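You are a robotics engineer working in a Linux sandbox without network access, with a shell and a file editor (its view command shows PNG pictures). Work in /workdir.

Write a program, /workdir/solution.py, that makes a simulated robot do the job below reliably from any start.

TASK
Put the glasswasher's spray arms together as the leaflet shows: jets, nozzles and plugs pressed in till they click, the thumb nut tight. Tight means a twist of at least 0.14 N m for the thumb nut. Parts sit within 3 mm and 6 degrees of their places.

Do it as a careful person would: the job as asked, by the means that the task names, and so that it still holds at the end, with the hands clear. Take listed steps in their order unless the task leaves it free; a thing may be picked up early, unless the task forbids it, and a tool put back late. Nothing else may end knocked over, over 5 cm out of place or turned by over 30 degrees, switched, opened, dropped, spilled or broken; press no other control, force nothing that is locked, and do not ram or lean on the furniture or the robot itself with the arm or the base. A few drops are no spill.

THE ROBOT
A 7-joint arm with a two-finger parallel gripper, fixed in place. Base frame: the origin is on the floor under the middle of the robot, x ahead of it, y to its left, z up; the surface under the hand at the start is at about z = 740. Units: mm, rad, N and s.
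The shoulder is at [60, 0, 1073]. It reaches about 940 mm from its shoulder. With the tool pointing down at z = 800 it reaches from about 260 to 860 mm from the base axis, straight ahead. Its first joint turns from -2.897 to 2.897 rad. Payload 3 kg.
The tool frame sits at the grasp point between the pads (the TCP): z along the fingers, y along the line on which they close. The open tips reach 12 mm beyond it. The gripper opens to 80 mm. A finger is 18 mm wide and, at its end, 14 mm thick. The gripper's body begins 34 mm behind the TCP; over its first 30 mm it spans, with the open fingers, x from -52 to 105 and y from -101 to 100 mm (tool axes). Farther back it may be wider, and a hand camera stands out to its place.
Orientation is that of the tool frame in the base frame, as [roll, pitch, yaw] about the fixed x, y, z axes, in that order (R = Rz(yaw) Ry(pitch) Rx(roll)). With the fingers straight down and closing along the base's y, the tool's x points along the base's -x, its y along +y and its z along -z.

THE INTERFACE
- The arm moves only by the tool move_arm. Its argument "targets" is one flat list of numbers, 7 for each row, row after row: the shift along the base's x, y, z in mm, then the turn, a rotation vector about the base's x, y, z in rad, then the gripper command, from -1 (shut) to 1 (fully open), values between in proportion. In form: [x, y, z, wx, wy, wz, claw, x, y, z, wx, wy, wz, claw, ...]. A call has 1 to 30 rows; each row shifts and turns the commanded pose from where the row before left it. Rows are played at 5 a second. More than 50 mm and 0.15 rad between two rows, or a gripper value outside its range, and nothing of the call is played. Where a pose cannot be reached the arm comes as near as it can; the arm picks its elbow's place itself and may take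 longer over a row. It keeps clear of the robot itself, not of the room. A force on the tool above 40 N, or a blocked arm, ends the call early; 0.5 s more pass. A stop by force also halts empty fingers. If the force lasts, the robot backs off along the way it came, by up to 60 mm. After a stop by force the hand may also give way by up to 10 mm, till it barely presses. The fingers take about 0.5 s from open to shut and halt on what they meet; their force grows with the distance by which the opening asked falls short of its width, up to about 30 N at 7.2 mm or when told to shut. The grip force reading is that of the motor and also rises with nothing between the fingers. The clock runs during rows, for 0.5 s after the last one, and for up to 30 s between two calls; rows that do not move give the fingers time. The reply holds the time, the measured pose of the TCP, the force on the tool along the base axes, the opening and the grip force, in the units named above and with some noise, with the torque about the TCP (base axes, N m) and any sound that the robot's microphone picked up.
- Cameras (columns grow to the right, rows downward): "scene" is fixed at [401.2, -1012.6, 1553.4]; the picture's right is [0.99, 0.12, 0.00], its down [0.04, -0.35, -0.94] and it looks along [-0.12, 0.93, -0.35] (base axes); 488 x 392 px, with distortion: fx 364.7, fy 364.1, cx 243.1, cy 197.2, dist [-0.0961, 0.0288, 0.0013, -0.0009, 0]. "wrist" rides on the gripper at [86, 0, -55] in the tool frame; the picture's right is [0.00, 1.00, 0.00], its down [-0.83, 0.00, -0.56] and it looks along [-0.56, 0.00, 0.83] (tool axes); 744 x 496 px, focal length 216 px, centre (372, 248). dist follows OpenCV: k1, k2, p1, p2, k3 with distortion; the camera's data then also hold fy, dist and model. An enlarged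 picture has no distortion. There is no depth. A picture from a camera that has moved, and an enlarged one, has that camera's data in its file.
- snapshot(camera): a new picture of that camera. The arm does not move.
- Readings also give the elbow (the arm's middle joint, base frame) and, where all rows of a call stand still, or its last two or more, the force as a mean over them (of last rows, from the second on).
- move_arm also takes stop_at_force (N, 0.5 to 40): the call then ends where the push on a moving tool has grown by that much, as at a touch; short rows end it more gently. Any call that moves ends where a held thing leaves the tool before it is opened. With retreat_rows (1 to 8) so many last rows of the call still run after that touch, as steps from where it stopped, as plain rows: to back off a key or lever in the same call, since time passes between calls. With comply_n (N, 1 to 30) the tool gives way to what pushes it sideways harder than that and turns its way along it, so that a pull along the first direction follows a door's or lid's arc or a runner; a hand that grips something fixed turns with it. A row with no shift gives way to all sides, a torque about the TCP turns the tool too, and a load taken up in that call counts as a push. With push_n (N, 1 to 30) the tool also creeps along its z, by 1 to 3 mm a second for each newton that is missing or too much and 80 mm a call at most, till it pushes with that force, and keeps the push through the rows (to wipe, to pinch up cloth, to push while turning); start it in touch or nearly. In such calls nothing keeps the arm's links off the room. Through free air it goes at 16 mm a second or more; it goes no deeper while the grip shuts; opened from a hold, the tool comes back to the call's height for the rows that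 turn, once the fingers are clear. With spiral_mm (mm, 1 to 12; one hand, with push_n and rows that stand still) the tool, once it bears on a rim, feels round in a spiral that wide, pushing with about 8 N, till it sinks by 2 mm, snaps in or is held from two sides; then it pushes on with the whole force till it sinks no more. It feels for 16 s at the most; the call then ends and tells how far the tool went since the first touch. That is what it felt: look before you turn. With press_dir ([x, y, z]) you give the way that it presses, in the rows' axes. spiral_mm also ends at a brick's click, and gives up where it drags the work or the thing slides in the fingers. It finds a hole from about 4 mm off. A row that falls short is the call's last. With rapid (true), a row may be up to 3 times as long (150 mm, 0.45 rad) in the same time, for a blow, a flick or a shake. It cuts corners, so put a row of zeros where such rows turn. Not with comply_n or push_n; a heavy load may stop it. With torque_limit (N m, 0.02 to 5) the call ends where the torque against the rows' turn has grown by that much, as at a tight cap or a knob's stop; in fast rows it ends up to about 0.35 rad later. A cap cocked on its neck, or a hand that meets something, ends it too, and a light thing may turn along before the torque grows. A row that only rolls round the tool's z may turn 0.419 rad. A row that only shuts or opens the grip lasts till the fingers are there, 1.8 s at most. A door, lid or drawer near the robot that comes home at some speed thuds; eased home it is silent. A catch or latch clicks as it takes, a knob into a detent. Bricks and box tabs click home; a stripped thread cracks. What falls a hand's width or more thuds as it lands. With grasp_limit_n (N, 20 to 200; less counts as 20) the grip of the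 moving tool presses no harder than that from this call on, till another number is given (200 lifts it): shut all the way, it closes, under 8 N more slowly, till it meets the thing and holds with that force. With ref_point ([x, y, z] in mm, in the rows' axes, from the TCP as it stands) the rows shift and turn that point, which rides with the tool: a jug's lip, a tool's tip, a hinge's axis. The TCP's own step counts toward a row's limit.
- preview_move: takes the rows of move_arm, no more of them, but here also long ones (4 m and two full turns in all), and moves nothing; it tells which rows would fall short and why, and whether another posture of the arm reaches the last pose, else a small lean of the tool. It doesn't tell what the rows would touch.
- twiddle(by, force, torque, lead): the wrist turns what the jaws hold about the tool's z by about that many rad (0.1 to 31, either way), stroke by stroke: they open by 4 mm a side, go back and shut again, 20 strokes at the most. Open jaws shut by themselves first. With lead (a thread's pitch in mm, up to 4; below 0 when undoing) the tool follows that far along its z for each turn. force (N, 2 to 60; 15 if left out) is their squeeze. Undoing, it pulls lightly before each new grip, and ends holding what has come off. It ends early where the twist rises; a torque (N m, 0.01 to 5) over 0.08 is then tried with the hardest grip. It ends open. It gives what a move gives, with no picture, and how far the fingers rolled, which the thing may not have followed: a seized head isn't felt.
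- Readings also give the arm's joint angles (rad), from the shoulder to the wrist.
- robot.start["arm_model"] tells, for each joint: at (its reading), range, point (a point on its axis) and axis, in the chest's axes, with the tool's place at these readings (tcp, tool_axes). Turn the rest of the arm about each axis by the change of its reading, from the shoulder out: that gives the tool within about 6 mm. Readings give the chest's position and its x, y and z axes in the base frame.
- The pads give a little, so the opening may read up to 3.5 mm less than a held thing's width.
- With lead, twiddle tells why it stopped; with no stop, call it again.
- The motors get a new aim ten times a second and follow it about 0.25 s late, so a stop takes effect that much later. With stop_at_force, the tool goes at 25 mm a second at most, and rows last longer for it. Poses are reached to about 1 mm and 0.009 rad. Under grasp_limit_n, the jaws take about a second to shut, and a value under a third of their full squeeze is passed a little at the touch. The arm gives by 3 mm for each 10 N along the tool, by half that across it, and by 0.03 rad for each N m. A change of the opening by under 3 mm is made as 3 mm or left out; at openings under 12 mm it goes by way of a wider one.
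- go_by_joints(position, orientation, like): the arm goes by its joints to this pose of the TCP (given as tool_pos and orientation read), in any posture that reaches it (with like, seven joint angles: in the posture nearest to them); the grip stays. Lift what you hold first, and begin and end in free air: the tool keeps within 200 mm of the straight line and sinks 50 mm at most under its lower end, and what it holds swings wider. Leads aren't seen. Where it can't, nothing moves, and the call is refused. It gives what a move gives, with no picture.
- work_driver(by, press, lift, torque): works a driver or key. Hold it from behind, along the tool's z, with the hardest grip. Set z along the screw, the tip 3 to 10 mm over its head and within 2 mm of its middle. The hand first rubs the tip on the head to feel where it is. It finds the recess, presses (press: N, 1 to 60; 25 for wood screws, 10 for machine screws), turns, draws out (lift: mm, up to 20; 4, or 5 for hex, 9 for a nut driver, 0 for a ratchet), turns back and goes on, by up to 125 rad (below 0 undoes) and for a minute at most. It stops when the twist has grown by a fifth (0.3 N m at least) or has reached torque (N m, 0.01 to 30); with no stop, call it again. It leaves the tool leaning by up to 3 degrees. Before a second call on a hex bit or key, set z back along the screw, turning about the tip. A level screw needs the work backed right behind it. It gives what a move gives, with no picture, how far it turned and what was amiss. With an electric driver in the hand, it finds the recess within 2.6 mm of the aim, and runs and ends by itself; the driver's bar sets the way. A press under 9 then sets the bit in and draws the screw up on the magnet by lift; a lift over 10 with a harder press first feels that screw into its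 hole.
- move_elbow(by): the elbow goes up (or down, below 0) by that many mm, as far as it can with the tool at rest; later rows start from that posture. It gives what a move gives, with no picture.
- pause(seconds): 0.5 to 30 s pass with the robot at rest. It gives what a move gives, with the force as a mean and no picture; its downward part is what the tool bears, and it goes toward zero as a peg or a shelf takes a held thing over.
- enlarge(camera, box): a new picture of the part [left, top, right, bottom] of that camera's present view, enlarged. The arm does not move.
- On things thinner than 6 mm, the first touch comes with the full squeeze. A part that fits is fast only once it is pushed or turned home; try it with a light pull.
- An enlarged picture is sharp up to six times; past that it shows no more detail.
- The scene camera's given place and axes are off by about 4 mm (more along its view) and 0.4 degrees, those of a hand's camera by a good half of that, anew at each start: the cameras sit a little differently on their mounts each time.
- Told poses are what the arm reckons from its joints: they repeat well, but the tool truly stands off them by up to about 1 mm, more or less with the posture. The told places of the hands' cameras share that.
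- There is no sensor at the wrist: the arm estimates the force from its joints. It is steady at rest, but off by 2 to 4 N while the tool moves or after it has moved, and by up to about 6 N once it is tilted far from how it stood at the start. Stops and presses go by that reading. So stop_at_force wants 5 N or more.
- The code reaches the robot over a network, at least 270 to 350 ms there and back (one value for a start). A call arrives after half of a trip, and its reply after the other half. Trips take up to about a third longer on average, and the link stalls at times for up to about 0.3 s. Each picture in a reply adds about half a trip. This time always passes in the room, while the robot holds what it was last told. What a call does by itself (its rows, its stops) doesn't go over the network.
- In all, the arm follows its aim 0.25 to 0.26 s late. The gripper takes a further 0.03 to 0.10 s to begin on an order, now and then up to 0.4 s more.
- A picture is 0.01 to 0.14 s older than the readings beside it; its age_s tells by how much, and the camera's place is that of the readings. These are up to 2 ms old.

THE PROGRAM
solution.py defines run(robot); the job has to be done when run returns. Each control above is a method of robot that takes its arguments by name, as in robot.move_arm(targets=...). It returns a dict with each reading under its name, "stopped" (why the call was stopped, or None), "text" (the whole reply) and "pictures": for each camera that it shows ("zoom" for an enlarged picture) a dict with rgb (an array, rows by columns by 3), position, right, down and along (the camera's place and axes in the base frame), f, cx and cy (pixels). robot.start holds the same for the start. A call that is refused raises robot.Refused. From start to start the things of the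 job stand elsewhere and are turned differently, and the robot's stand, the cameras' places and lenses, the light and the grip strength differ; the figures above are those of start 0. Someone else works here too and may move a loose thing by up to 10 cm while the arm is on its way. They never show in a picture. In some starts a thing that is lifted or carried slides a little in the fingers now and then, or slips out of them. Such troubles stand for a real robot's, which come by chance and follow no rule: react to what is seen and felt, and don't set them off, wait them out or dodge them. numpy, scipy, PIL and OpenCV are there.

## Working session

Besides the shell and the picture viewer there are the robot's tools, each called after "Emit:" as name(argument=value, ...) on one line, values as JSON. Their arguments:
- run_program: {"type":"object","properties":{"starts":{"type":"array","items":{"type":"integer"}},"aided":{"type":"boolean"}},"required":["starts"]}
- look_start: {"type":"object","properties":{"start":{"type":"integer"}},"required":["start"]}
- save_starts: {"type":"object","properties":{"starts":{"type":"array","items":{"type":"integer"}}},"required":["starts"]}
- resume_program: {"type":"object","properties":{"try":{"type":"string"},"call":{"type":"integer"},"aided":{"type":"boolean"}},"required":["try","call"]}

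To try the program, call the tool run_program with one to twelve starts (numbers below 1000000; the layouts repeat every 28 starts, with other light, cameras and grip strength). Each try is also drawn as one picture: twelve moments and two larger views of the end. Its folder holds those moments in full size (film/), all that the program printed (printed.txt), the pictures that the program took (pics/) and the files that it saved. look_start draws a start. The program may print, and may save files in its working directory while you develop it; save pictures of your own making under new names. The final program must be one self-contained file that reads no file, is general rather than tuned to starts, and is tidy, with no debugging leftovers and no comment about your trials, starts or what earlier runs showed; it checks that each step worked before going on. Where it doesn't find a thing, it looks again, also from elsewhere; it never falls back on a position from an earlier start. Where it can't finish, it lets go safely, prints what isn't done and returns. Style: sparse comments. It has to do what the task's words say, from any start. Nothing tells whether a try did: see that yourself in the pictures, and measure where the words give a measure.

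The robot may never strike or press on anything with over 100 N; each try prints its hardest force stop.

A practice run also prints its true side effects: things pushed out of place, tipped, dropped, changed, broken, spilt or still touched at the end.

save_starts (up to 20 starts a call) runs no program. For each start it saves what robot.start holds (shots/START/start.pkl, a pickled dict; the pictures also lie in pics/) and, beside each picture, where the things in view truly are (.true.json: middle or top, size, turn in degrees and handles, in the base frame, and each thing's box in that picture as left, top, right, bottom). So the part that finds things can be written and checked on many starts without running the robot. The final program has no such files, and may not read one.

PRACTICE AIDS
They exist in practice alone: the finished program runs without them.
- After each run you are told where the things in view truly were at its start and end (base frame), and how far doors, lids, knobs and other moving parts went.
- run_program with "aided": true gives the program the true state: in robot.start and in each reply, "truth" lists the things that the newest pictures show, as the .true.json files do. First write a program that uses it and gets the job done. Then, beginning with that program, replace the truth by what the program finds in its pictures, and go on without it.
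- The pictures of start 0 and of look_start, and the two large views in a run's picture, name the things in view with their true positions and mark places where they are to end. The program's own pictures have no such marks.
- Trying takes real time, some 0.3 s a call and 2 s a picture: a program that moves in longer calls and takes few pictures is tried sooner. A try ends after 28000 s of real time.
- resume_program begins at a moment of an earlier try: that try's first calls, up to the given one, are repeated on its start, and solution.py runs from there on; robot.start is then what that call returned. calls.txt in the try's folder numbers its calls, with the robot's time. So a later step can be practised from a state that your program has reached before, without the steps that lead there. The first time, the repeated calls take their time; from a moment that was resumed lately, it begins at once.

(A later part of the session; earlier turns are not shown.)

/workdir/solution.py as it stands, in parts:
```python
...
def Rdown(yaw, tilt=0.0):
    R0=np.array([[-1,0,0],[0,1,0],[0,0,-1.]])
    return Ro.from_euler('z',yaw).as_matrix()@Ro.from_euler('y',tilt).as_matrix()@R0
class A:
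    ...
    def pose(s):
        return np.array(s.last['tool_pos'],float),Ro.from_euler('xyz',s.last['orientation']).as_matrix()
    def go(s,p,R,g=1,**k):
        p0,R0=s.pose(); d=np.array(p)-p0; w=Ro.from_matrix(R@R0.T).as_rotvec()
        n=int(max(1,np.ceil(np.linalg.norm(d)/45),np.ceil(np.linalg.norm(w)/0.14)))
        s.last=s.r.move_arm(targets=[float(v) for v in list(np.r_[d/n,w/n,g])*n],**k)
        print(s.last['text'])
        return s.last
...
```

View /workdir/runs/004_start0/film.png

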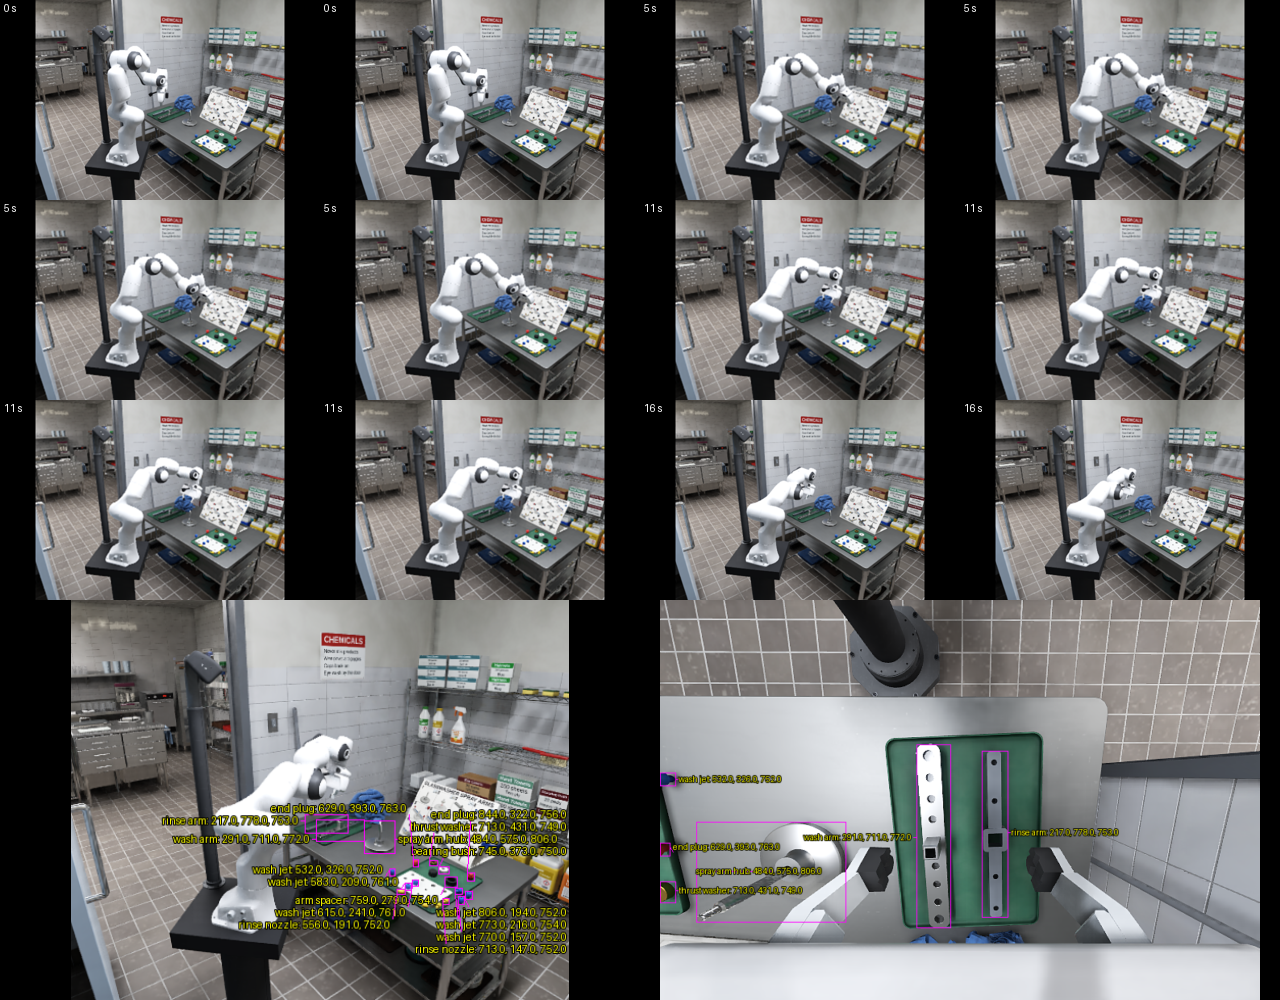

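View /workdir/runs/004_start0/pics/001_zoom.png

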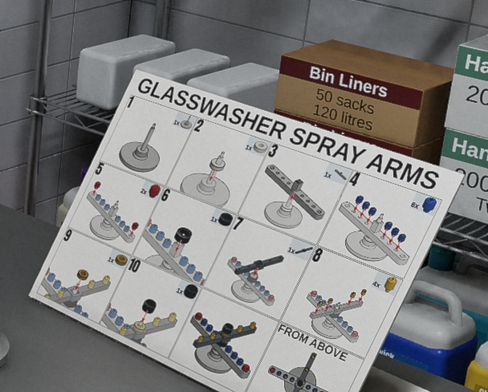

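View /workdir/runs/004_start0/pics/005_wrist.png

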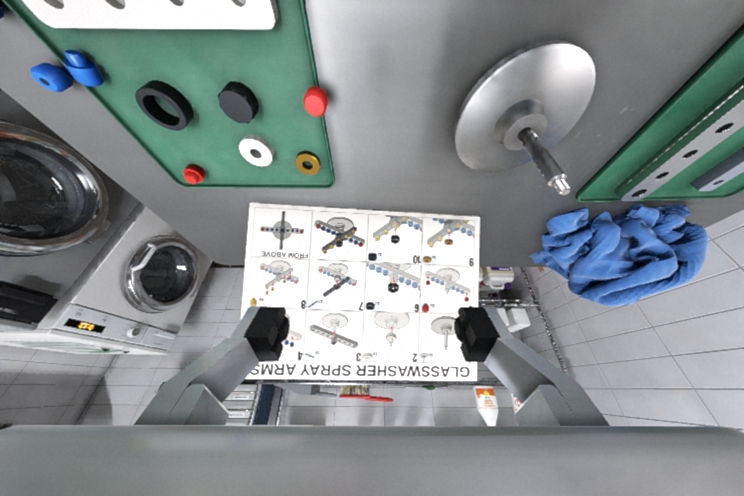

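View /workdir/runs/004_start0/pics/007_zoom.png

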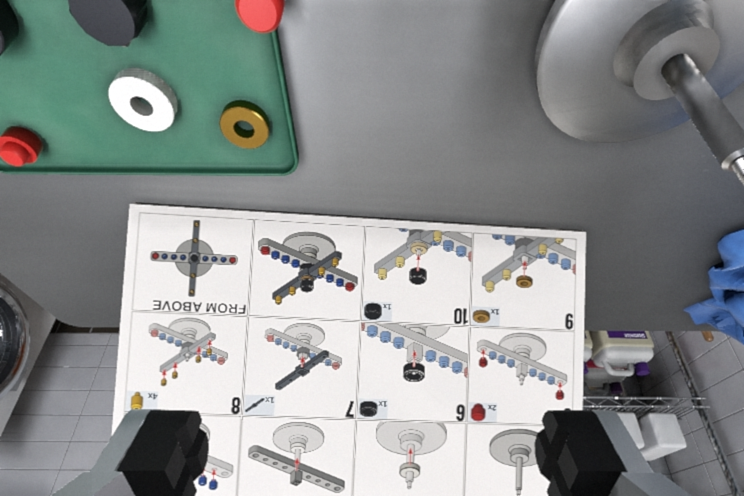

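View /workdir/runs/004_start0/pics/010_zoom.png

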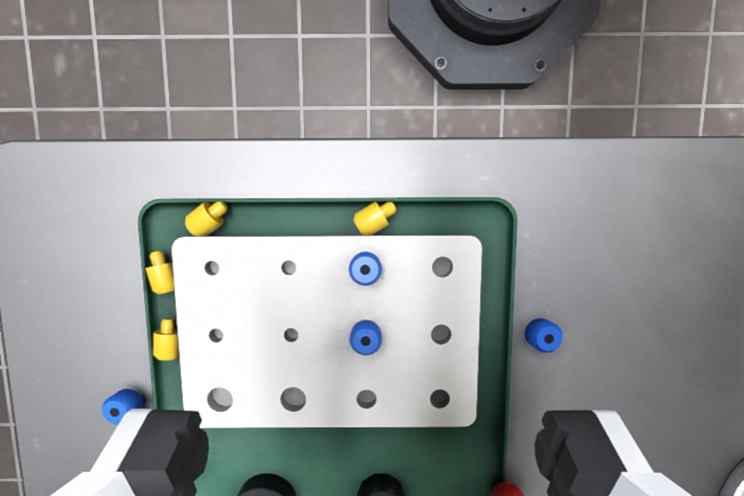

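View /workdir/runs/004_start0/pics/016_zoom.png

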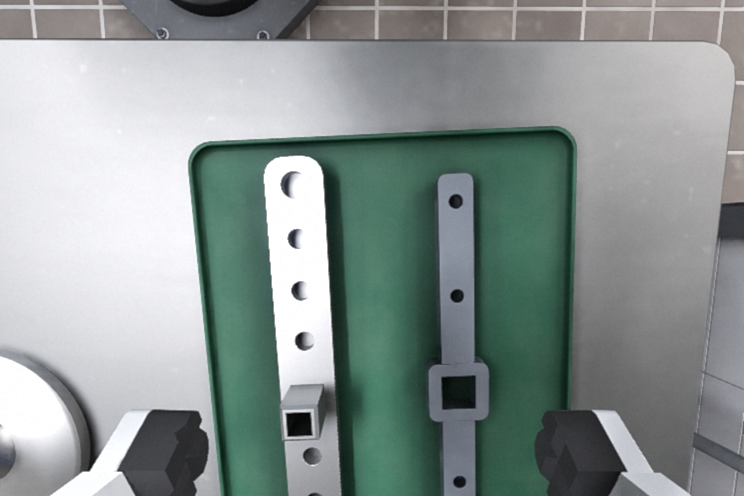

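```bash
cd /workdir; python3 - <<'E'
s=open('solution.py').read()
s=s[:s.index('def run')]+'''
def zoom(a,P,half):
    p,R=a.pose()
    c=p+R@np.array([86,0,-55.]); q=R.T@(np.array(P,float)-c)
    z=q@np.array([-.56,0,.83]); x=q[1]; y=q@np.array([-.83,0,-.56])
    u=372+216*x/z; v=248+216*y/z; h=max(216*half/z,41)
    return a.r.enlarge(camera='wrist',box=[float(max(0,u-1.5*h)),float(max(0,v-h)),float(min(744,u+1.5*h)),float(min(496,v+h))])
def run(robot):
    a=A(robot)
    y=np.radians(45)
    a.go([480,380,1030],Rdown(y,0))
    a.go([580,430,1080],Rdown(y,-0.55))
    r=robot.snapshot(camera='wrist')
    for b in ([250,150,380,237],[360,150,490,237],[250,220,380,307],[360,220,490,307]):
        robot.enlarge(camera='wrist',box=b)
    a.go([420,440,900],Rdown(y+0.5,-0.3))
    robot.snapshot(camera='wrist')
    zoom(a,[484,575,830],60)
    zoom(a,[484,575,860],20)
    a.go([420,440,950],Rdown(y,0))
    a.go([700,320,860],Rdown(y,0))
    robot.snapshot(camera='wrist')
    zoom(a,[700,350,760],40)
    zoom(a,[760,280,760],40)
    zoom(a,[730,400,760],40)
    zoom(a,[773,216,760],40)
    a.go([640,200,830],Rdown(y,0))
    robot.snapshot(camera='wrist')
    zoom(a,[713,147,752],30)
    zoom(a,[615,241,761],30)
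'''
open('solution.py','w').write(s)
E
```

```text
(no output)
```

Emit:
run_program(starts=[0])

```text
start 0: the program ran to its end; ended at 20 s after 22 calls; force stops 0; side effects: none; picture: runs/005_start0/film.png
truly, at the start (base frame, mm): spray arm hub middle [484.0, 575.0, 806.0], turned 6.0 degrees; wash arm middle [291.0, 711.0, 772.0], turned 48.0 degrees; rinse arm middle [217.0, 778.0, 753.0], turned 48.0 degrees; bearing bush middle [745.0, 373.0, 750.0], turned 105.0 degrees; arm spacer middle [759.0, 279.0, 754.0], turned 31.0 degrees; thrust washer middle [713.0, 431.0, 749.0], turned -77.0 degrees; wash jet middle [806.0, 194.0, 752.0], turned 133.0 degrees; wash jet middle [583.0, 209.0, 761.0], turned -45.0 degrees; wash jet middle [773.0, 216.0, 754.0], turned -63.0 degrees; wash jet middle [615.0, 241.0, 761.0], turned -45.0 degrees; wash jet middle [770.0, 157.0, 752.0], turned -92.0 degrees; wash jet middle [532.0, 326.0, 752.0], turned -115.0 degrees; end plug middle [844.0, 322.0, 756.0], turned 79.0 degrees; end plug middle [629.0, 393.0, 763.0], turned 79.0 degrees; rinse nozzle middle [556.0, 191.0, 752.0], turned 75.0 degrees; rinse nozzle middle [713.0, 147.0, 752.0], turned 130.0 degrees
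truly, at the end (base frame, mm): spray arm hub middle [484.0, 575.0, 806.0], turned 6.0 degrees; wash arm middle [291.0, 711.0, 772.0], turned 48.0 degrees; rinse arm middle [217.0, 778.0, 753.0], turned 48.0 degrees; bearing bush middle [745.0, 373.0, 750.0], turned 105.0 degrees; arm spacer middle [759.0, 279.0, 754.0], turned 31.0 degrees; thrust washer middle [713.0, 431.0, 749.0], turned -77.0 degrees; wash jet middle [806.0, 194.0, 752.0], turned 133.0 degrees; wash jet middle [583.0, 209.0, 761.0], turned -45.0 degrees; wash jet middle [773.0, 216.0, 754.0], turned -63.0 degrees; wash jet middle [615.0, 241.0, 761.0], turned -45.0 degrees; wash jet middle [770.0, 157.0, 752.0], turned -92.0 degrees; wash jet middle [532.0, 326.0, 752.0], turned -115.0 degrees; end plug middle [844.0, 322.0, 756.0], turned 79.0 degrees; rinse nozzle middle [556.0, 191.0, 752.0], turned 75.0 degrees; rinse nozzle middle [713.0, 147.0, 752.0], turned 130.0 degrees; rinse nozzle middle [632.0, 113.0, 753.0], turned 72.0 degrees
, 1030.2]
orientation: [3.136, -0.005, -2.351]
force: [-0.2, -3.1, 2.4]
moment: [0.17, -0.01, 0.0]
width: 80.0
gripper_force: 0.1
joint angles: [0.935, 0.101, -0.208, 2.053, 0.031, 0.997, -0.079]
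elbow: [140.0, 80.0, 1379.3]
joints allow a turn about the tool's z of: [2.094, -3.491]
chest position: [-0.1, 0.1, 1073.1]
chest axes: [[1.0, 0.0, 0.0], [0.0, 1.0, 0.0], [0.0, 0.0, 1.0]]
clock: 3.7
tool_pos: [579.3, 430.8, 1080.1]
orientation: [-3.14, 0.553, -2.366]
force: [-1.1, -2.0, 3.1]
moment: [-0.05, 0.14, 0.06]
width: 80.0
gripper_force: 0.0
joint angles: [0.873, 0.168, -0.182, 2.037, 0.178, 0.393, -0.218]
elbow: [156.8, 92.1, 1370.9]
joints allow a turn about the tool's z of: [2.793, -3.491]
chest position: [-0.0, 0.1, 1073.1]
chest axes: [[1.0, 0.0, 0.0], [0.0, 1.0, 0.0], [0.0, 0.0, 1.0]]
clock: 8.2
tool_pos: [420.7, 439.9, 899.3]
orientation: [3.14, 0.304, -1.852]
force: [-0.2, -0.8, 0.3]
moment: [-0.04, 0.06, 0.04]
width: 80.0
gripper_force: 0.1
joint angles: [0.895, 0.25, 0.003, 2.332, 0.396, 0.302, -0.756]
elbow: [157.9, 122.9, 1358.9]
joints allow a turn about the tool's z of: [3.316, -4.014]
chest position: [-0.0, 0.0, 1073.1]
chest axes: [[1.0, 0.0, 0.0], [0.0, 1.0, 0.0001], [0.0, -0.0001, 1.0]]
clock: 11.5
tool_pos: [420.0, 439.9, 950.3]
orientation: [-3.136, -0.004, -2.361]
force: [-0.7, -1.8, 1.0]
moment: [0.21, -0.16, -0.02]
width: 80.0
gripper_force: 0.1
joint angles: [1.08, 0.216, -0.199, 2.124, 0.051, 0.81, 0.07]
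elbow: [144.1, 122.2, 1364.1]
joints allow a turn about the tool's z of: [2.094, -3.84]
chest position: [-0.0, 0.1, 1073.1]
chest axes: [[1.0, 0.0, 0.0], [0.0, 1.0, 0.0], [0.0, 0.0, 1.0]]
clock: 14.1
tool_pos: [700.1, 319.8, 858.9]
orientation: [3.136, -0.003, -2.354]
force: [-1.4, 0.7, 2.7]
moment: [-0.15, -0.11, -0.05]
width: 80.0
gripper_force: 0.1
joint angles: [0.667, 0.784, -0.258, 1.485, 0.236, 0.909, -0.452]
elbow: [292.9, 156.0, 1241.1]
joints allow a turn about the tool's z of: [2.793, -3.665]
chest position: [-0.1, 0.1, 1073.1]
chest axes: [[1.0, -0.0001, 0.0001], [0.0001, 1.0, 0.0], [-0.0001, 0.0, 1.0]]
clock: 18.3
tool_pos: [639.3, 199.6, 831.1]
orientation: [3.14, 0.007, -2.355]
force: [-0.3, -0.1, 1.6]
moment: [0.01, 0.08, -0.02]
width: 80.0
gripper_force: 0.0
joint angles: [0.593, 0.559, -0.265, 1.976, 0.244, 0.634, -0.616]
elbow: [267.0, 113.0, 1299.1]
joints allow a turn about the tool's z of: [3.142, -3.84]
chest position: [-0.1, 0.1, 1073.1]
chest axes: [[1.0, 0.0, 0.0001], [0.0, 1.0, 0.0], [-0.0001, 0.0, 1.0]]
```

```bash
cd /workdir; ls runs/005_start0/pics/*.png; cat > mont.py <<'E'
import sys,cv2,numpy as np
out,cols,sc=sys.argv[1],int(sys.argv[2]),float(sys.argv[3])
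ims=[]
for f in sys.argv[4:]:
    im=cv2.imread(f)
    im=cv2.resize(im,None,fx=sc,fy=sc,interpolation=cv2.INTER_AREA if sc<1 else cv2.INTER_CUBIC)
    cv2.putText(im,f.split('/')[-1][:-4],(2,12),0,0.4,(0,255,255),1)
    ims.append(im)
h=max(i.shape[0] for i in ims); w=max(i.shape[1] for i in ims)
rows=(len(ims)+cols-1)//cols
M=np.zeros((rows*h,cols*w,3),np.uint8)
for k,i in enumerate(ims): M[k//cols*h:k//cols*h+i.shape[0],k%cols*w:k%cols*w+i.shape[1]]=i
cv2.imwrite(out,M)
E
cd runs/005_start0/pics; python3 - <<'E'
import cv2,glob,numpy as np
f=sorted(glob.glob('*zoom.png'))
ims=[cv2.imread(x) for x in f[:4]]
M=np.vstack([np.hstack(ims[:2]),np.hstack(ims[2:])])[::-1,::-1]
cv2.imwrite('/workdir/pics/leaf.png',M)
E
```

```text
runs/005_start0/pics/000_scene.png
runs/005_start0/pics/000_wrist.png
runs/005_start0/pics/003_wrist.png
runs/005_start0/pics/004_zoom.png
runs/005_start0/pics/005_zoom.png
runs/005_start0/pics/006_zoom.png
runs/005_start0/pics/008_zoom.png
runs/005_start0/pics/010_wrist.png
runs/005_start0/pics/011_zoom.png
runs/005_start0/pics/012_zoom.png
runs/005_start0/pics/016_wrist.png
runs/005_start0/pics/017_zoom.png
runs/005_start0/pics/018_zoom.png
runs/005_start0/pics/019_zoom.png
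runs/005_start0/pics/020_zoom.png
runs/005_start0/pics/023_wrist.png
runs/005_start0/pics/024_zoom.png
runs/005_start0/pics/025_zoom.png
```

View /workdir/pics/leaf.png

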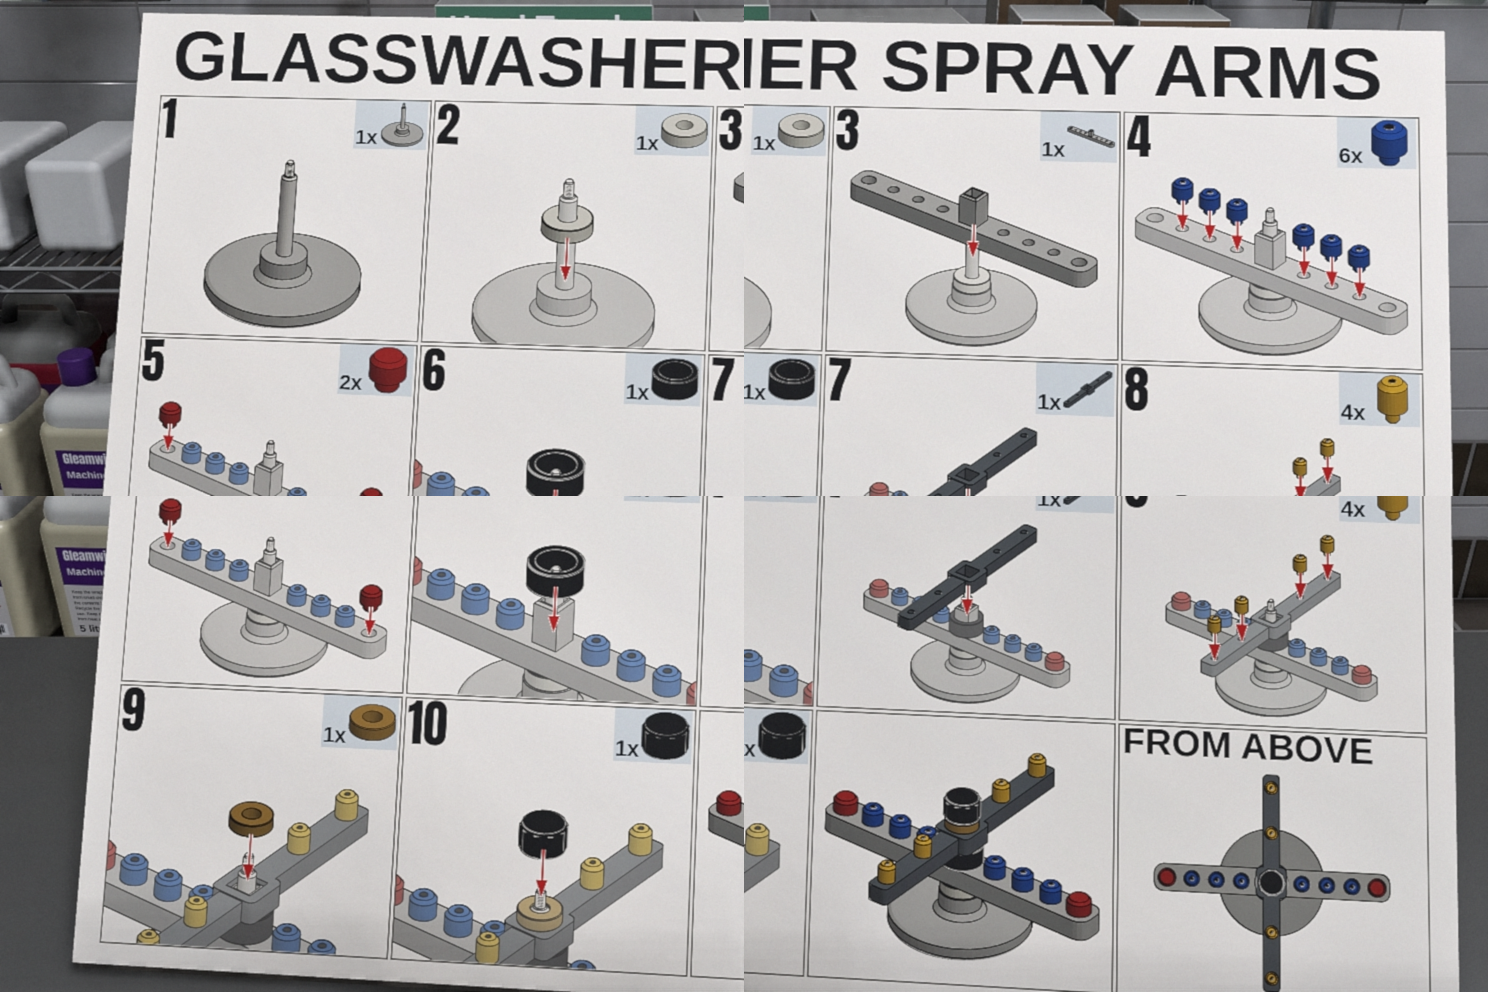

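```bash
cd /workdir; P=runs/005_start0/pics; python3 mont.py pics/m.png 2 1 $P/011_zoom.png $P/012_zoom.png $P/016_wrist.png $P/017_zoom.png;  python3 mont.py pics/m2.png 2 1 $P/018_zoom.png $P/019_zoom.png $P/020_zoom.png $P/023_wrist.png $P/024_zoom.png $P/025_zoom.png; cat $P/024_zoom.json
```

```text
{"position": [578.8, 138.6, 885.1], "right": [-0.7086, 0.7056, 0.0017], "down": [0.5835, 0.5846, 0.5638], "along": [0.3969, 0.4005, -0.8259], "f": 1307.3, "cx": 1070.0, "cy": 184.5, "age_s": 0.024}
```

View /workdir/pics/m.png

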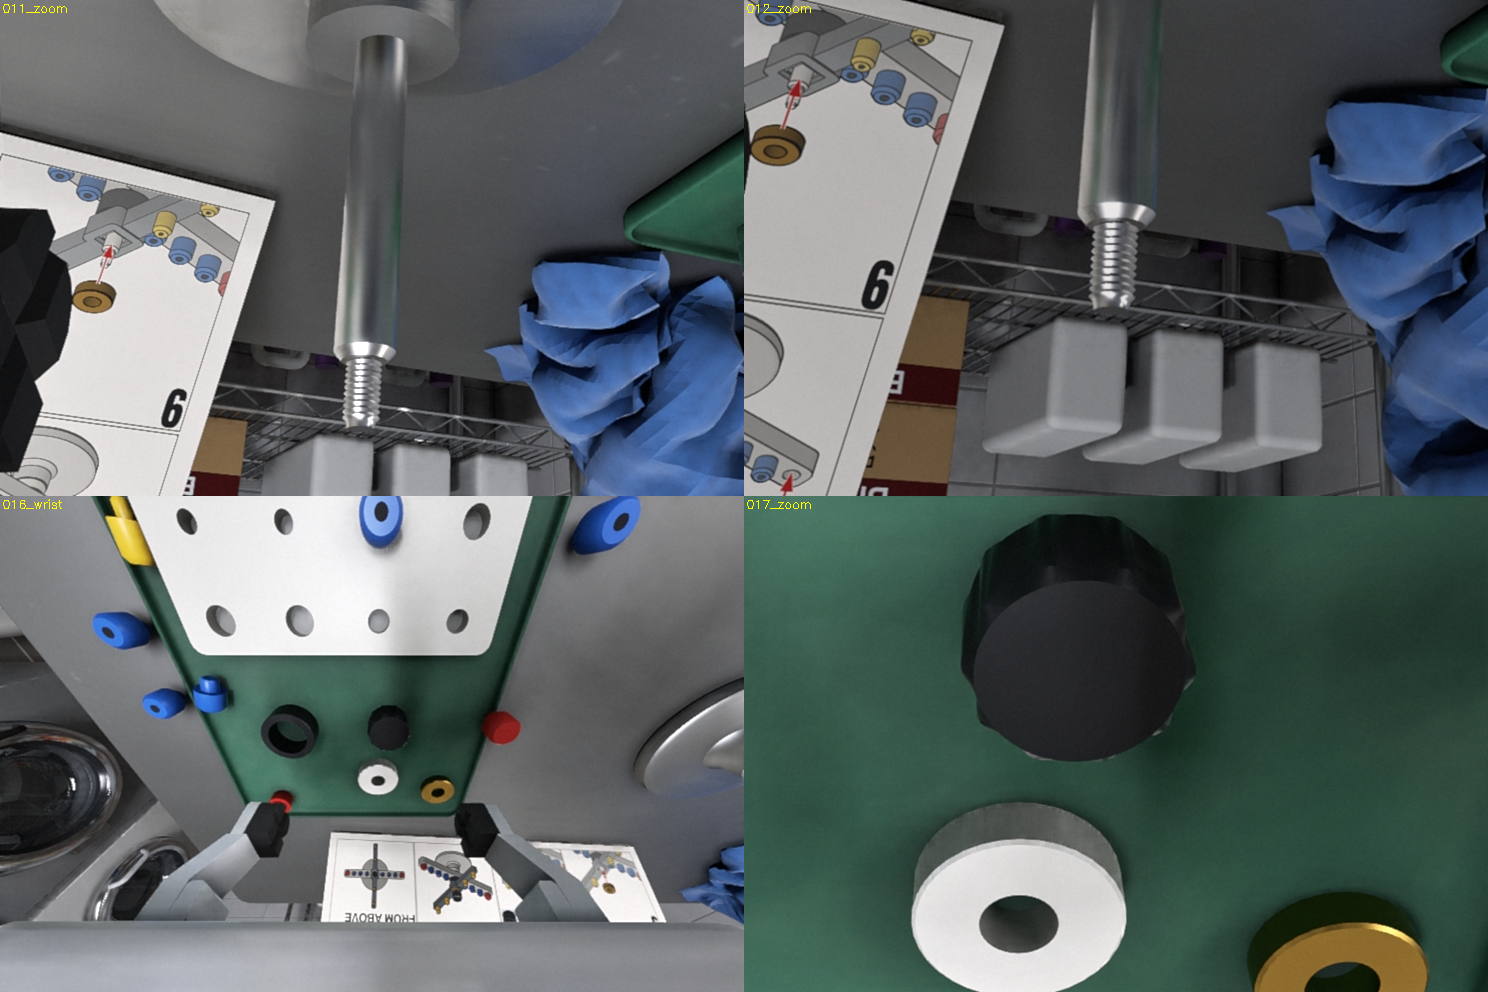

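View /workdir/pics/m2.png

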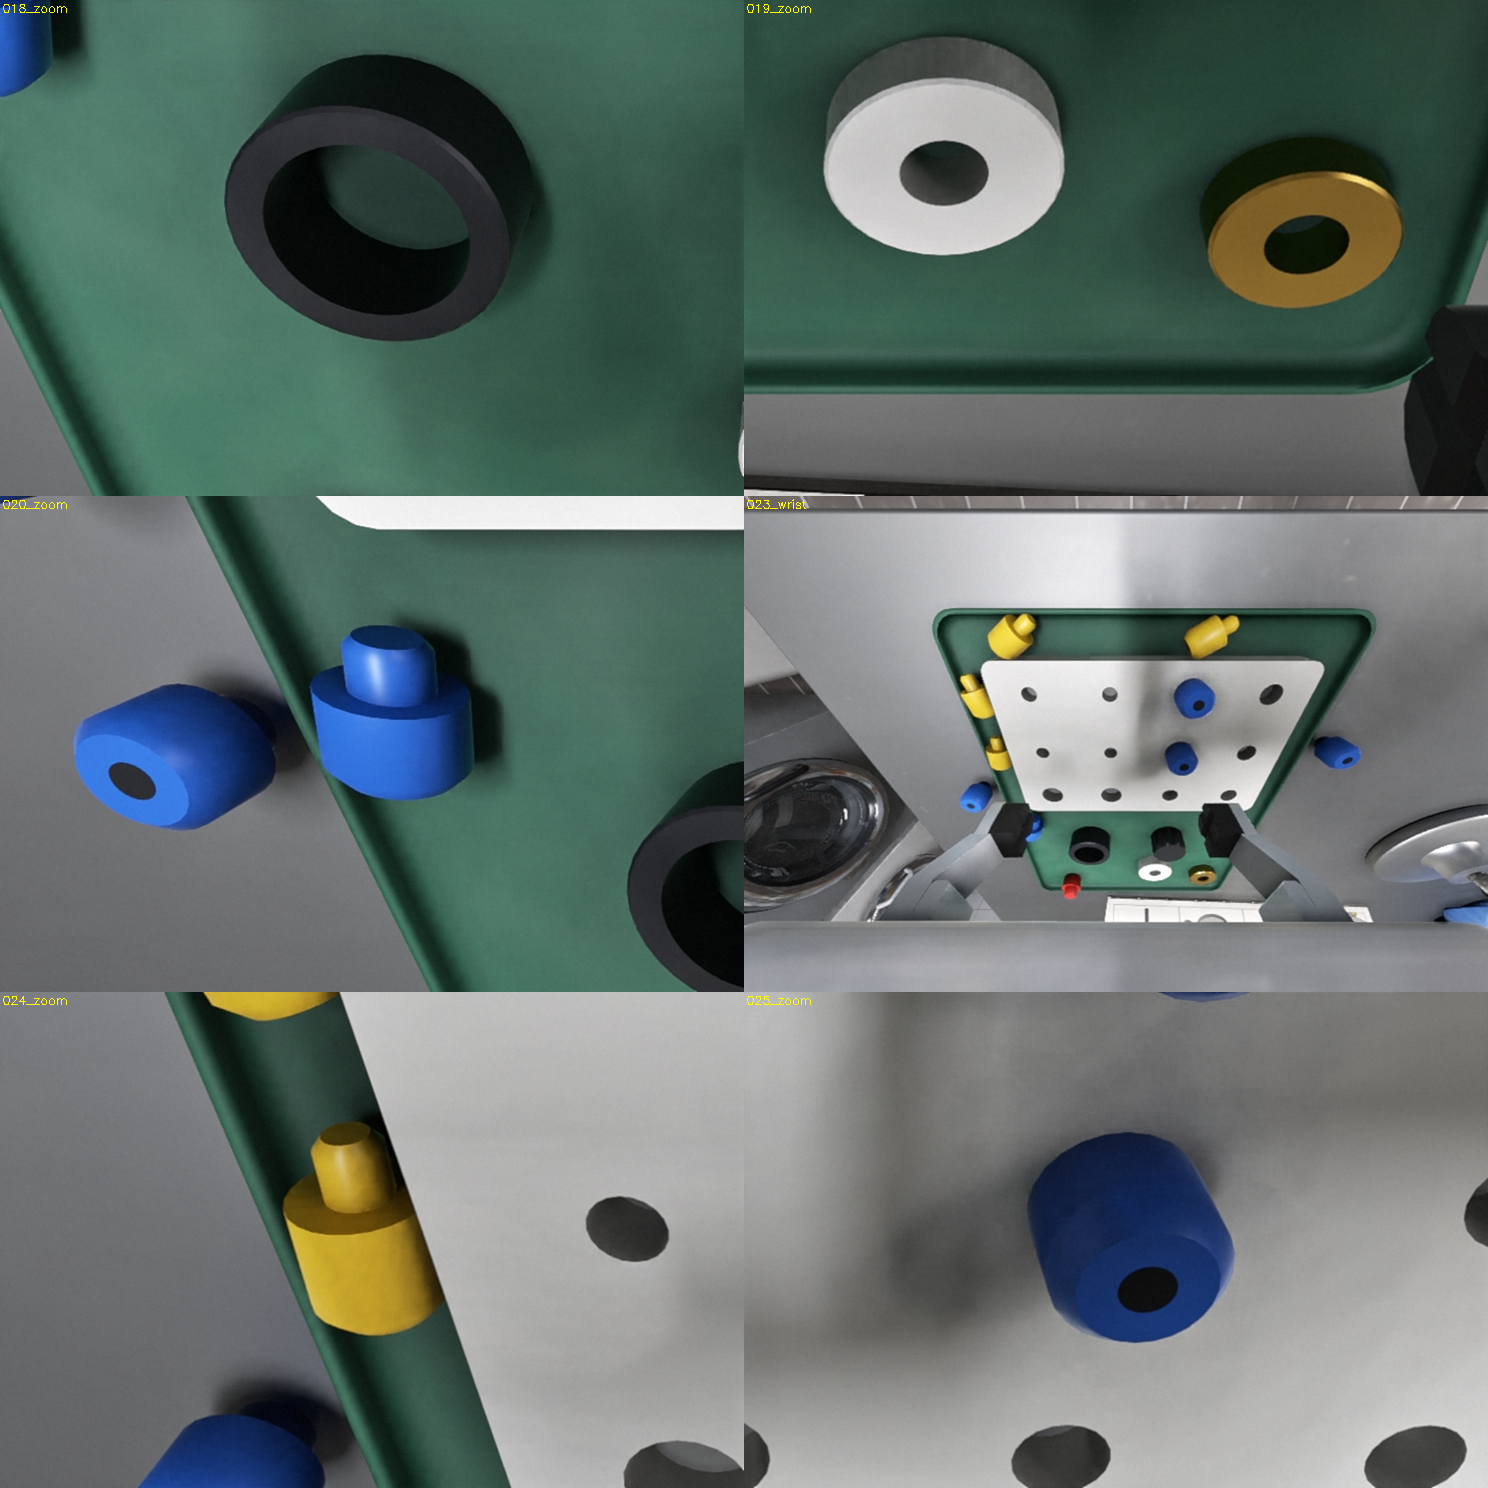

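```bash
cd /workdir; cat > st.py <<'E'
import json,pickle,sys,numpy as np
for s in range(28):
    d=pickle.load(open(f'shots/{s}/start.pkl','rb'))
    seen={}
    for c in('scene','wrist'):
        for t in json.load(open(f'shots/{s}/pics/000_{c}.true.json'))['things']:
            seen[(t['name'],tuple(t['centre']))]=t
    T={}
    for k,t in sorted(seen.items()): T.setdefault(t['name'],[]).append(t)
    def f(n):
        return ' '.join('%d/%d'%(t['tilt'],t['centre'][2]-700) for t in T.get(n,[]))
    def g(n):
        if n not in T: return '-'
        t=T[n][0]; return '(%d,%d r%d y%d t%d)'%(*t['centre'][:2],np.hypot(t['centre'][0]-60,t['centre'][1]),t['yaw'],t['tilt'])
    small=[t for n in T for t in T[n] if 'arm' not in n or 'spacer' in n]
    r=[np.hypot(t['centre'][0]-60,t['centre'][1]) for t in small]
    print(s,'hub',g('spray arm hub'),T['spray arm hub'][0]['foot_top_z'][0] if 'spray arm hub' in T else '','W',g('wash arm'),'R',g('rinse arm'),'r %d-%d'%(min(r),max(r)),'| B',f('bearing bush'),'S',f('arm spacer'),'T',f('thrust washer'),'J',f('wash jet'),'P',f('end plug'),'N',f('rinse nozzle'),[n for n in T if 'nut' in n])
E
python3 st.py
python3 mont.py pics/m.png 4 0.5 $(for i in $(seq 0 27); do cp shots/$i/pics/000_wrist.png pics/w$i.png; echo pics/w$i.png; done)
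```

```text
0 hub (484,575 r714 y6 t0) 740.0 W (291,711 r747 y48 t0) R (217,778 r793 y48 t0) r 531-847 | B 0/50 S 0/54 T 0/49 J 0/52 0/61 0/61 0/52 90/54 0/52 P 0/63 180/56 N 90/52 90/52 []
1 hub (297,482 r537 y-65 t0) 740.0 W (241,652 r676 y-139 t0) R (160,745 r751 y44 t0) r 466-762 | B 0/50 S 0/54 T 0/49 J 0/61 90/54 0/56 0/56 90/54 0/56 P 0/56 0/52 N 90/52 90/52 []
2 hub (-3,690 r692 y30 t0) 740.0 W (-266,591 r674 y99 t0) R (-375,557 r706 y-85 t0) r 428-787 | B 0/50 S 0/54 T 0/49 J 0/61 0/56 47/56 0/63 P 90/52 0/61 N 99/54 90/52 0/62 90/53 []
3 hub (488,526 r678 y98 t0) 740.0 W (315,616 r666 y45 t0) R (244,700 r723 y24 t0) r 517-802 | B 0/50 S 0/54 T 0/45 J 0/61 0/52 0/61 0/52 0/56 90/55 P 0/52 0/52 N 90/52 0/62 []
4 hub (386,486 r585 y180 t0) 740.0 W (83,672 r672 y-133 t0) R (48,719 r719 y46 t0) r 386-728 | B 0/50 S 0/50 T 0/49 J 90/51 45/60 0/61 90/55 90/54 180/52 P 129/59 0/56 N 0/62 0/62 []
5 hub (499,552 r705 y-17 t0) 740.0 W (259,758 r783 y40 t0) R (195,835 r845 y40 t0) r 560-854 | B 0/50 S 0/54 T 0/49 J 0/52 0/56 0/56 0/56 0/56 0/56 P 0/56 0/56 N 156/59 90/52 []
6 hub (70,608 r608 y26 t0) 740.0 W (-220,636 r694 y93 t0) R (-320,630 r735 y93 t0) r 537-879 | B 0/50 S 0/54 T 0/49 J 0/52 0/63 0/61 0/56 0/56 P 129/55 N 0/62 0/62 0/62 90/52 []
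7 hub (156,542 r550 y-88 t0) 740.0 W (-117,589 r615 y90 t0) R - r 453-873 | B 0/50 S 0/54 T 0/49 J 90/50 90/50 0/61 0/61 90/54 180/52 P 16/57 30/60 N 90/52 90/52 90/52 []
8 hub (-14,626 r630 y-127 t0) 740.0 W (-222,620 r681 y89 t0) R (-322,621 r729 y89 t0) r 557-864 | B 0/46 S 0/54 T 0/49 J 0/56 0/61 0/61 0/56 0/56 0/52 P 0/52 180/56 N 112/56 90/52 []
9 hub (62,548 r548 y-122 t0) 740.0 W - R (-364,545 r690 y94 t0) r 437-795 | B 0/46 S 0/54 T 0/49 J 0/52 0/52 0/56 180/52 0/61 0/63 P 0/56 0/52 N 0/62 0/62 90/52 []
10 hub (459,528 r661 y-179 t0) 740.0 W - R - r 492-826 | B 0/50 S 0/54 T 0/49 J 0/56 0/61 0/61 0/56 0/52 158/54 P 0/52 90/52 N 90/52 0/62 0/62 0/62 []
11 hub (150,599 r605 y-85 t0) 740.0 W (-130,606 r635 y98 t0) R (-229,593 r659 y98 t0) r 498-798 | B 0/50 S 0/54 T 0/45 J 0/52 0/63 0/61 0/61 0/56 0/56 P 0/52 0/52 N 0/62 90/52 []
12 hub (480,516 r665 y85 t0) 740.0 W (283,623 r661 y43 t0) R (215,696 r713 y43 t0) r 485-851 | B 0/50 S 0/54 T 0/49 J 42/59 0/61 39/59 0/52 0/56 0/63 P 0/56 38/60 N 90/48 90/52 []
13 hub (6,684 r686 y-6 t0) 740.0 W (-260,603 r682 y90 t0) R (-360,602 r734 y90 t0) r 475-797 | B 0/50 S 0/54 T 0/49 J 45/60 46/60 0/61 45/60 0/56 0/56 P 180/56 90/56 N 0/62 90/52 []
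14 hub (443,625 r733 y23 t0) 740.0 W - R - r 513-844 | B 0/50 S 0/54 T 0/49 J 0/63 47/56 0/61 0/63 0/56 P 0/56 62/56 N 90/52 0/62 0/62 90/52 ['thumb nut']
15 hub (66,583 r583 y-50 t0) 740.0 W (-162,608 r647 y92 t0) R (-262,604 r684 y92 t0) r 508-833 | B 0/50 S 0/54 T 0/49 J 90/50 0/56 90/54 0/61 0/61 0/56 P 19/57 0/56 N 90/52 90/52 []
16 hub (6,658 r660 y23 t0) 740.0 W (-218,647 r704 y97 t0) R (-317,636 r739 y97 t0) r 514-815 | B 0/50 S 0/54 T 0/49 J 47/56 0/61 0/56 41/59 47/56 0/56 P 0/52 0/63 N 109/55 0/62 []
17 hub (60,544 r544 y117 t0) 740.0 W (-173,547 r594 y100 t0) R (-230,552 r623 y98 t0) r 429-808 | B 0/50 S 0/54 T 0/45 J 0/52 0/56 0/61 0/61 0/56 0/52 P 0/56 0/56 N 0/62 90/52 []
18 hub (364,443 r537 y173 t0) 740.0 W (223,667 r686 y44 t0) R (131,776 r779 y-140 t0) r 491-868 | B 0/50 S 0/54 T 0/49 J 180/52 0/56 0/56 0/56 90/50 180/52 P 180/56 0/52 N 0/62 0/62 []
19 hub (36,640 r640 y-140 t0) 740.0 W (-179,593 r639 y94 t0) R (-298,603 r701 y89 t0) r 545-832 | B 0/50 S 0/54 T 0/45 J 109/57 0/61 0/56 0/56 P 0/61 N 90/52 88/55 0/62 90/52 ['thumb nut']
20 hub (29,662 r662 y-156 t0) 740.0 W (-259,587 r668 y89 t0) R (-359,588 r722 y89 t0) r 448-773 | B 0/50 S 0/54 T 0/45 J 0/52 0/56 0/56 0/61 0/56 0/56 P 0/56 0/52 N 90/52 0/62 []
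21 hub (22,545 r546 y174 t0) 740.0 W (-245,524 r606 y80 t0) R (-299,533 r642 y-100 t0) r 436-780 | B 0/50 S 0/54 T 0/49 J 90/50 180/52 0/52 0/61 0/61 0/56 P 180/52 0/56 N 90/52 0/62 []
22 hub (99,603 r604 y138 t0) 740.0 W (-157,658 r692 y91 t0) R (-257,657 r729 y91 t0) r 535-819 | B 0/50 S 0/54 T 0/49 J 0/52 44/60 0/61 0/61 0/52 180/52 P 180/56 90/56 N 90/52 0/62 []
23 hub (432,533 r649 y132 t0) 740.0 W (203,641 r656 y56 t0) R (115,730 r732 y47 t0) r 419-736 | B 0/50 S 0/54 T 0/49 J 0/56 0/56 90/50 0/56 0/56 0/63 P 0/52 0/56 N 0/62 90/52 []
24 hub (377,462 r560 y-55 t0) 740.0 W (181,653 r664 y47 t0) R (108,721 r722 y47 t0) r 451-730 | B 0/50 S 0/54 T 0/49 J 0/61 0/61 0/56 0/52 90/51 0/52 P 0/63 0/56 N 0/62 90/52 []
25 hub (17,650 r651 y-54 t0) 740.0 W (-310,580 r687 y-80 t0) R (-379,579 r726 y98 t0) r 491-827 | B 0/50 S 0/54 T 0/49 J 0/61 0/56 40/59 0/56 0/52 P 0/56 0/52 N 0/62 90/52 90/52 []
26 hub (32,580 r580 y-57 t0) 740.0 W (-216,602 r662 y92 t0) R (-319,573 r687 y-99 t0) r 551-878 | B 0/50 S 0/54 T 0/45 J 180/52 180/52 0/52 0/61 0/61 0/56 P 0/56 180/52 N 0/62 180/57 []
27 hub -  W (163,607 r615 y38 t0) R (102,686 r687 y38 t0) r 413-761 | B 0/50 S 0/54 T 0/49 J 44/59 90/51 0/52 47/60 0/61 90/54 P 90/52 0/63 N 125/57 0/62 90/52 []
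```

View /workdir/pics/m.png

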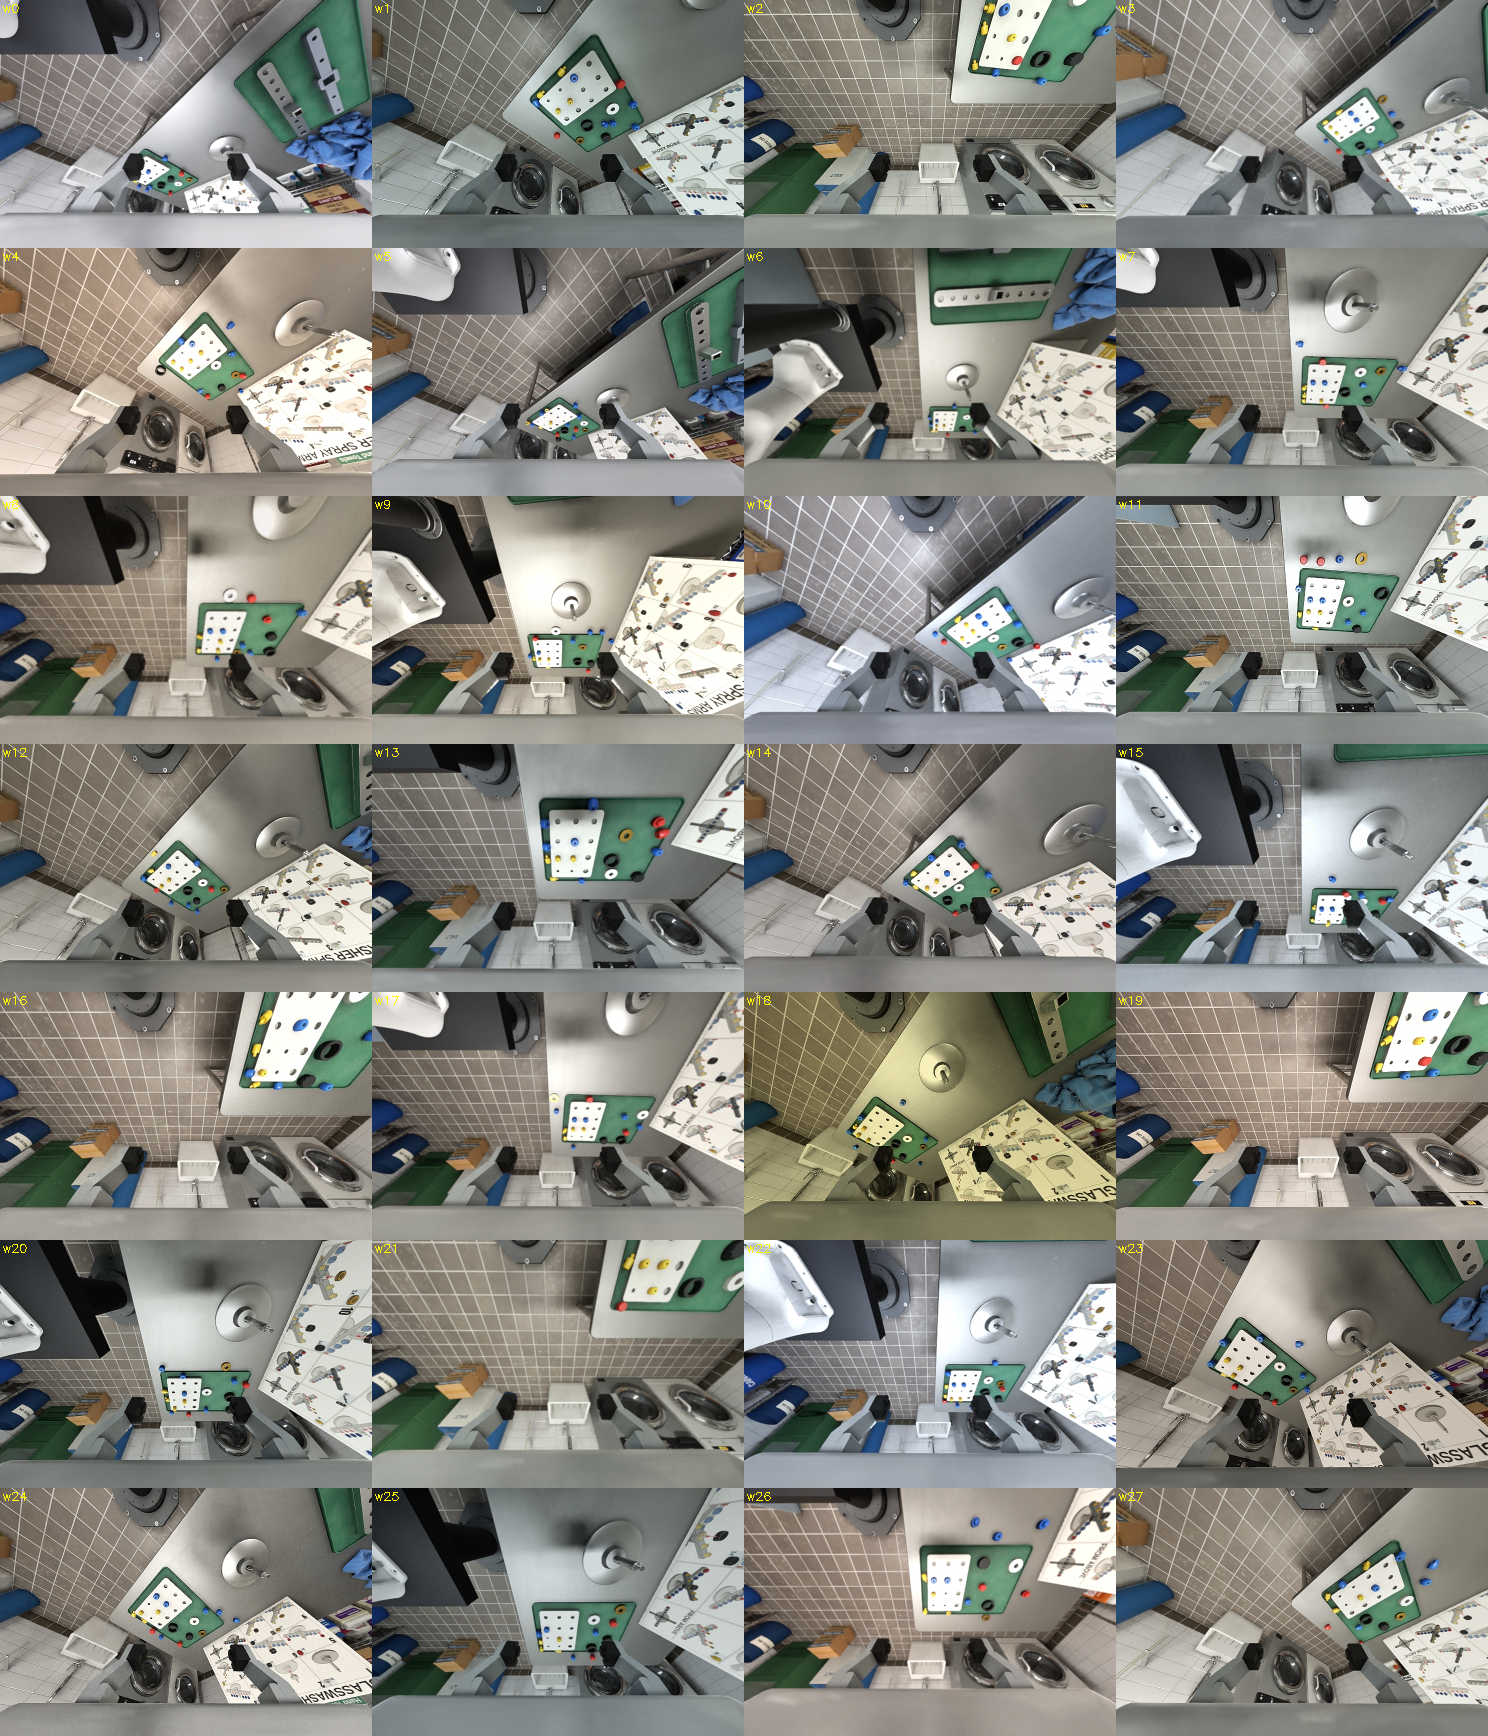

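```bash
cd /workdir; python3 - <<'E'
s=open('solution.py').read()
s=s[:s.index('def zoom')].replace("print(s.last['text'])","")+'''
def szoom(a,P,half):
    c=a.r.start['pictures']['scene']; q=np.array(P)-c['position']
    z=q@c['along']; u=c['cx']+c['f']*(q@c['right'])/z; v=c['cy']+c['f']*(q@c['down'])/z; h=c['f']*half/z
    return a.r.enlarge(camera='scene',box=[float(max(0,u-1.245*h)),float(max(0,v-h)),float(min(488,u+1.245*h)),float(min(392,v+h))])
def run(robot):
    a=A(robot); L=[]
    c=robot.start['pictures']['scene']
    P=np.array([450,-100,1300.])
    d=P-c['position']; d/=np.linalg.norm(d)
    for k,(yaw,g) in enumerate([(0,1),(np.pi/2,1),(np.pi/2,-1),(np.pi/2,-0.45)]):
        R=Ro.from_euler('x',np.arcsin(d[2])).as_matrix()@Rdown(yaw-0.0)
        a.go(P,R,g)
        p,R=a.pose()
        r=szoom(a,p-R[:,2]*70,130); L.append((p,R,r['pictures']['zoom'],a.last['width']))
        if k!=1:
            r=szoom(a,p-R[:,2]*15,50); L.append((p,R,r['pictures']['zoom'],a.last['width']))
        r=robot.snapshot(camera='wrist'); L.append((p,R,r['pictures']['wrist'],a.last['width']))
    pickle.dump(L,open('grip.pkl','wb'))
'''
open('solution.py','w').write(s)
E
```

```text
(no output)
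```

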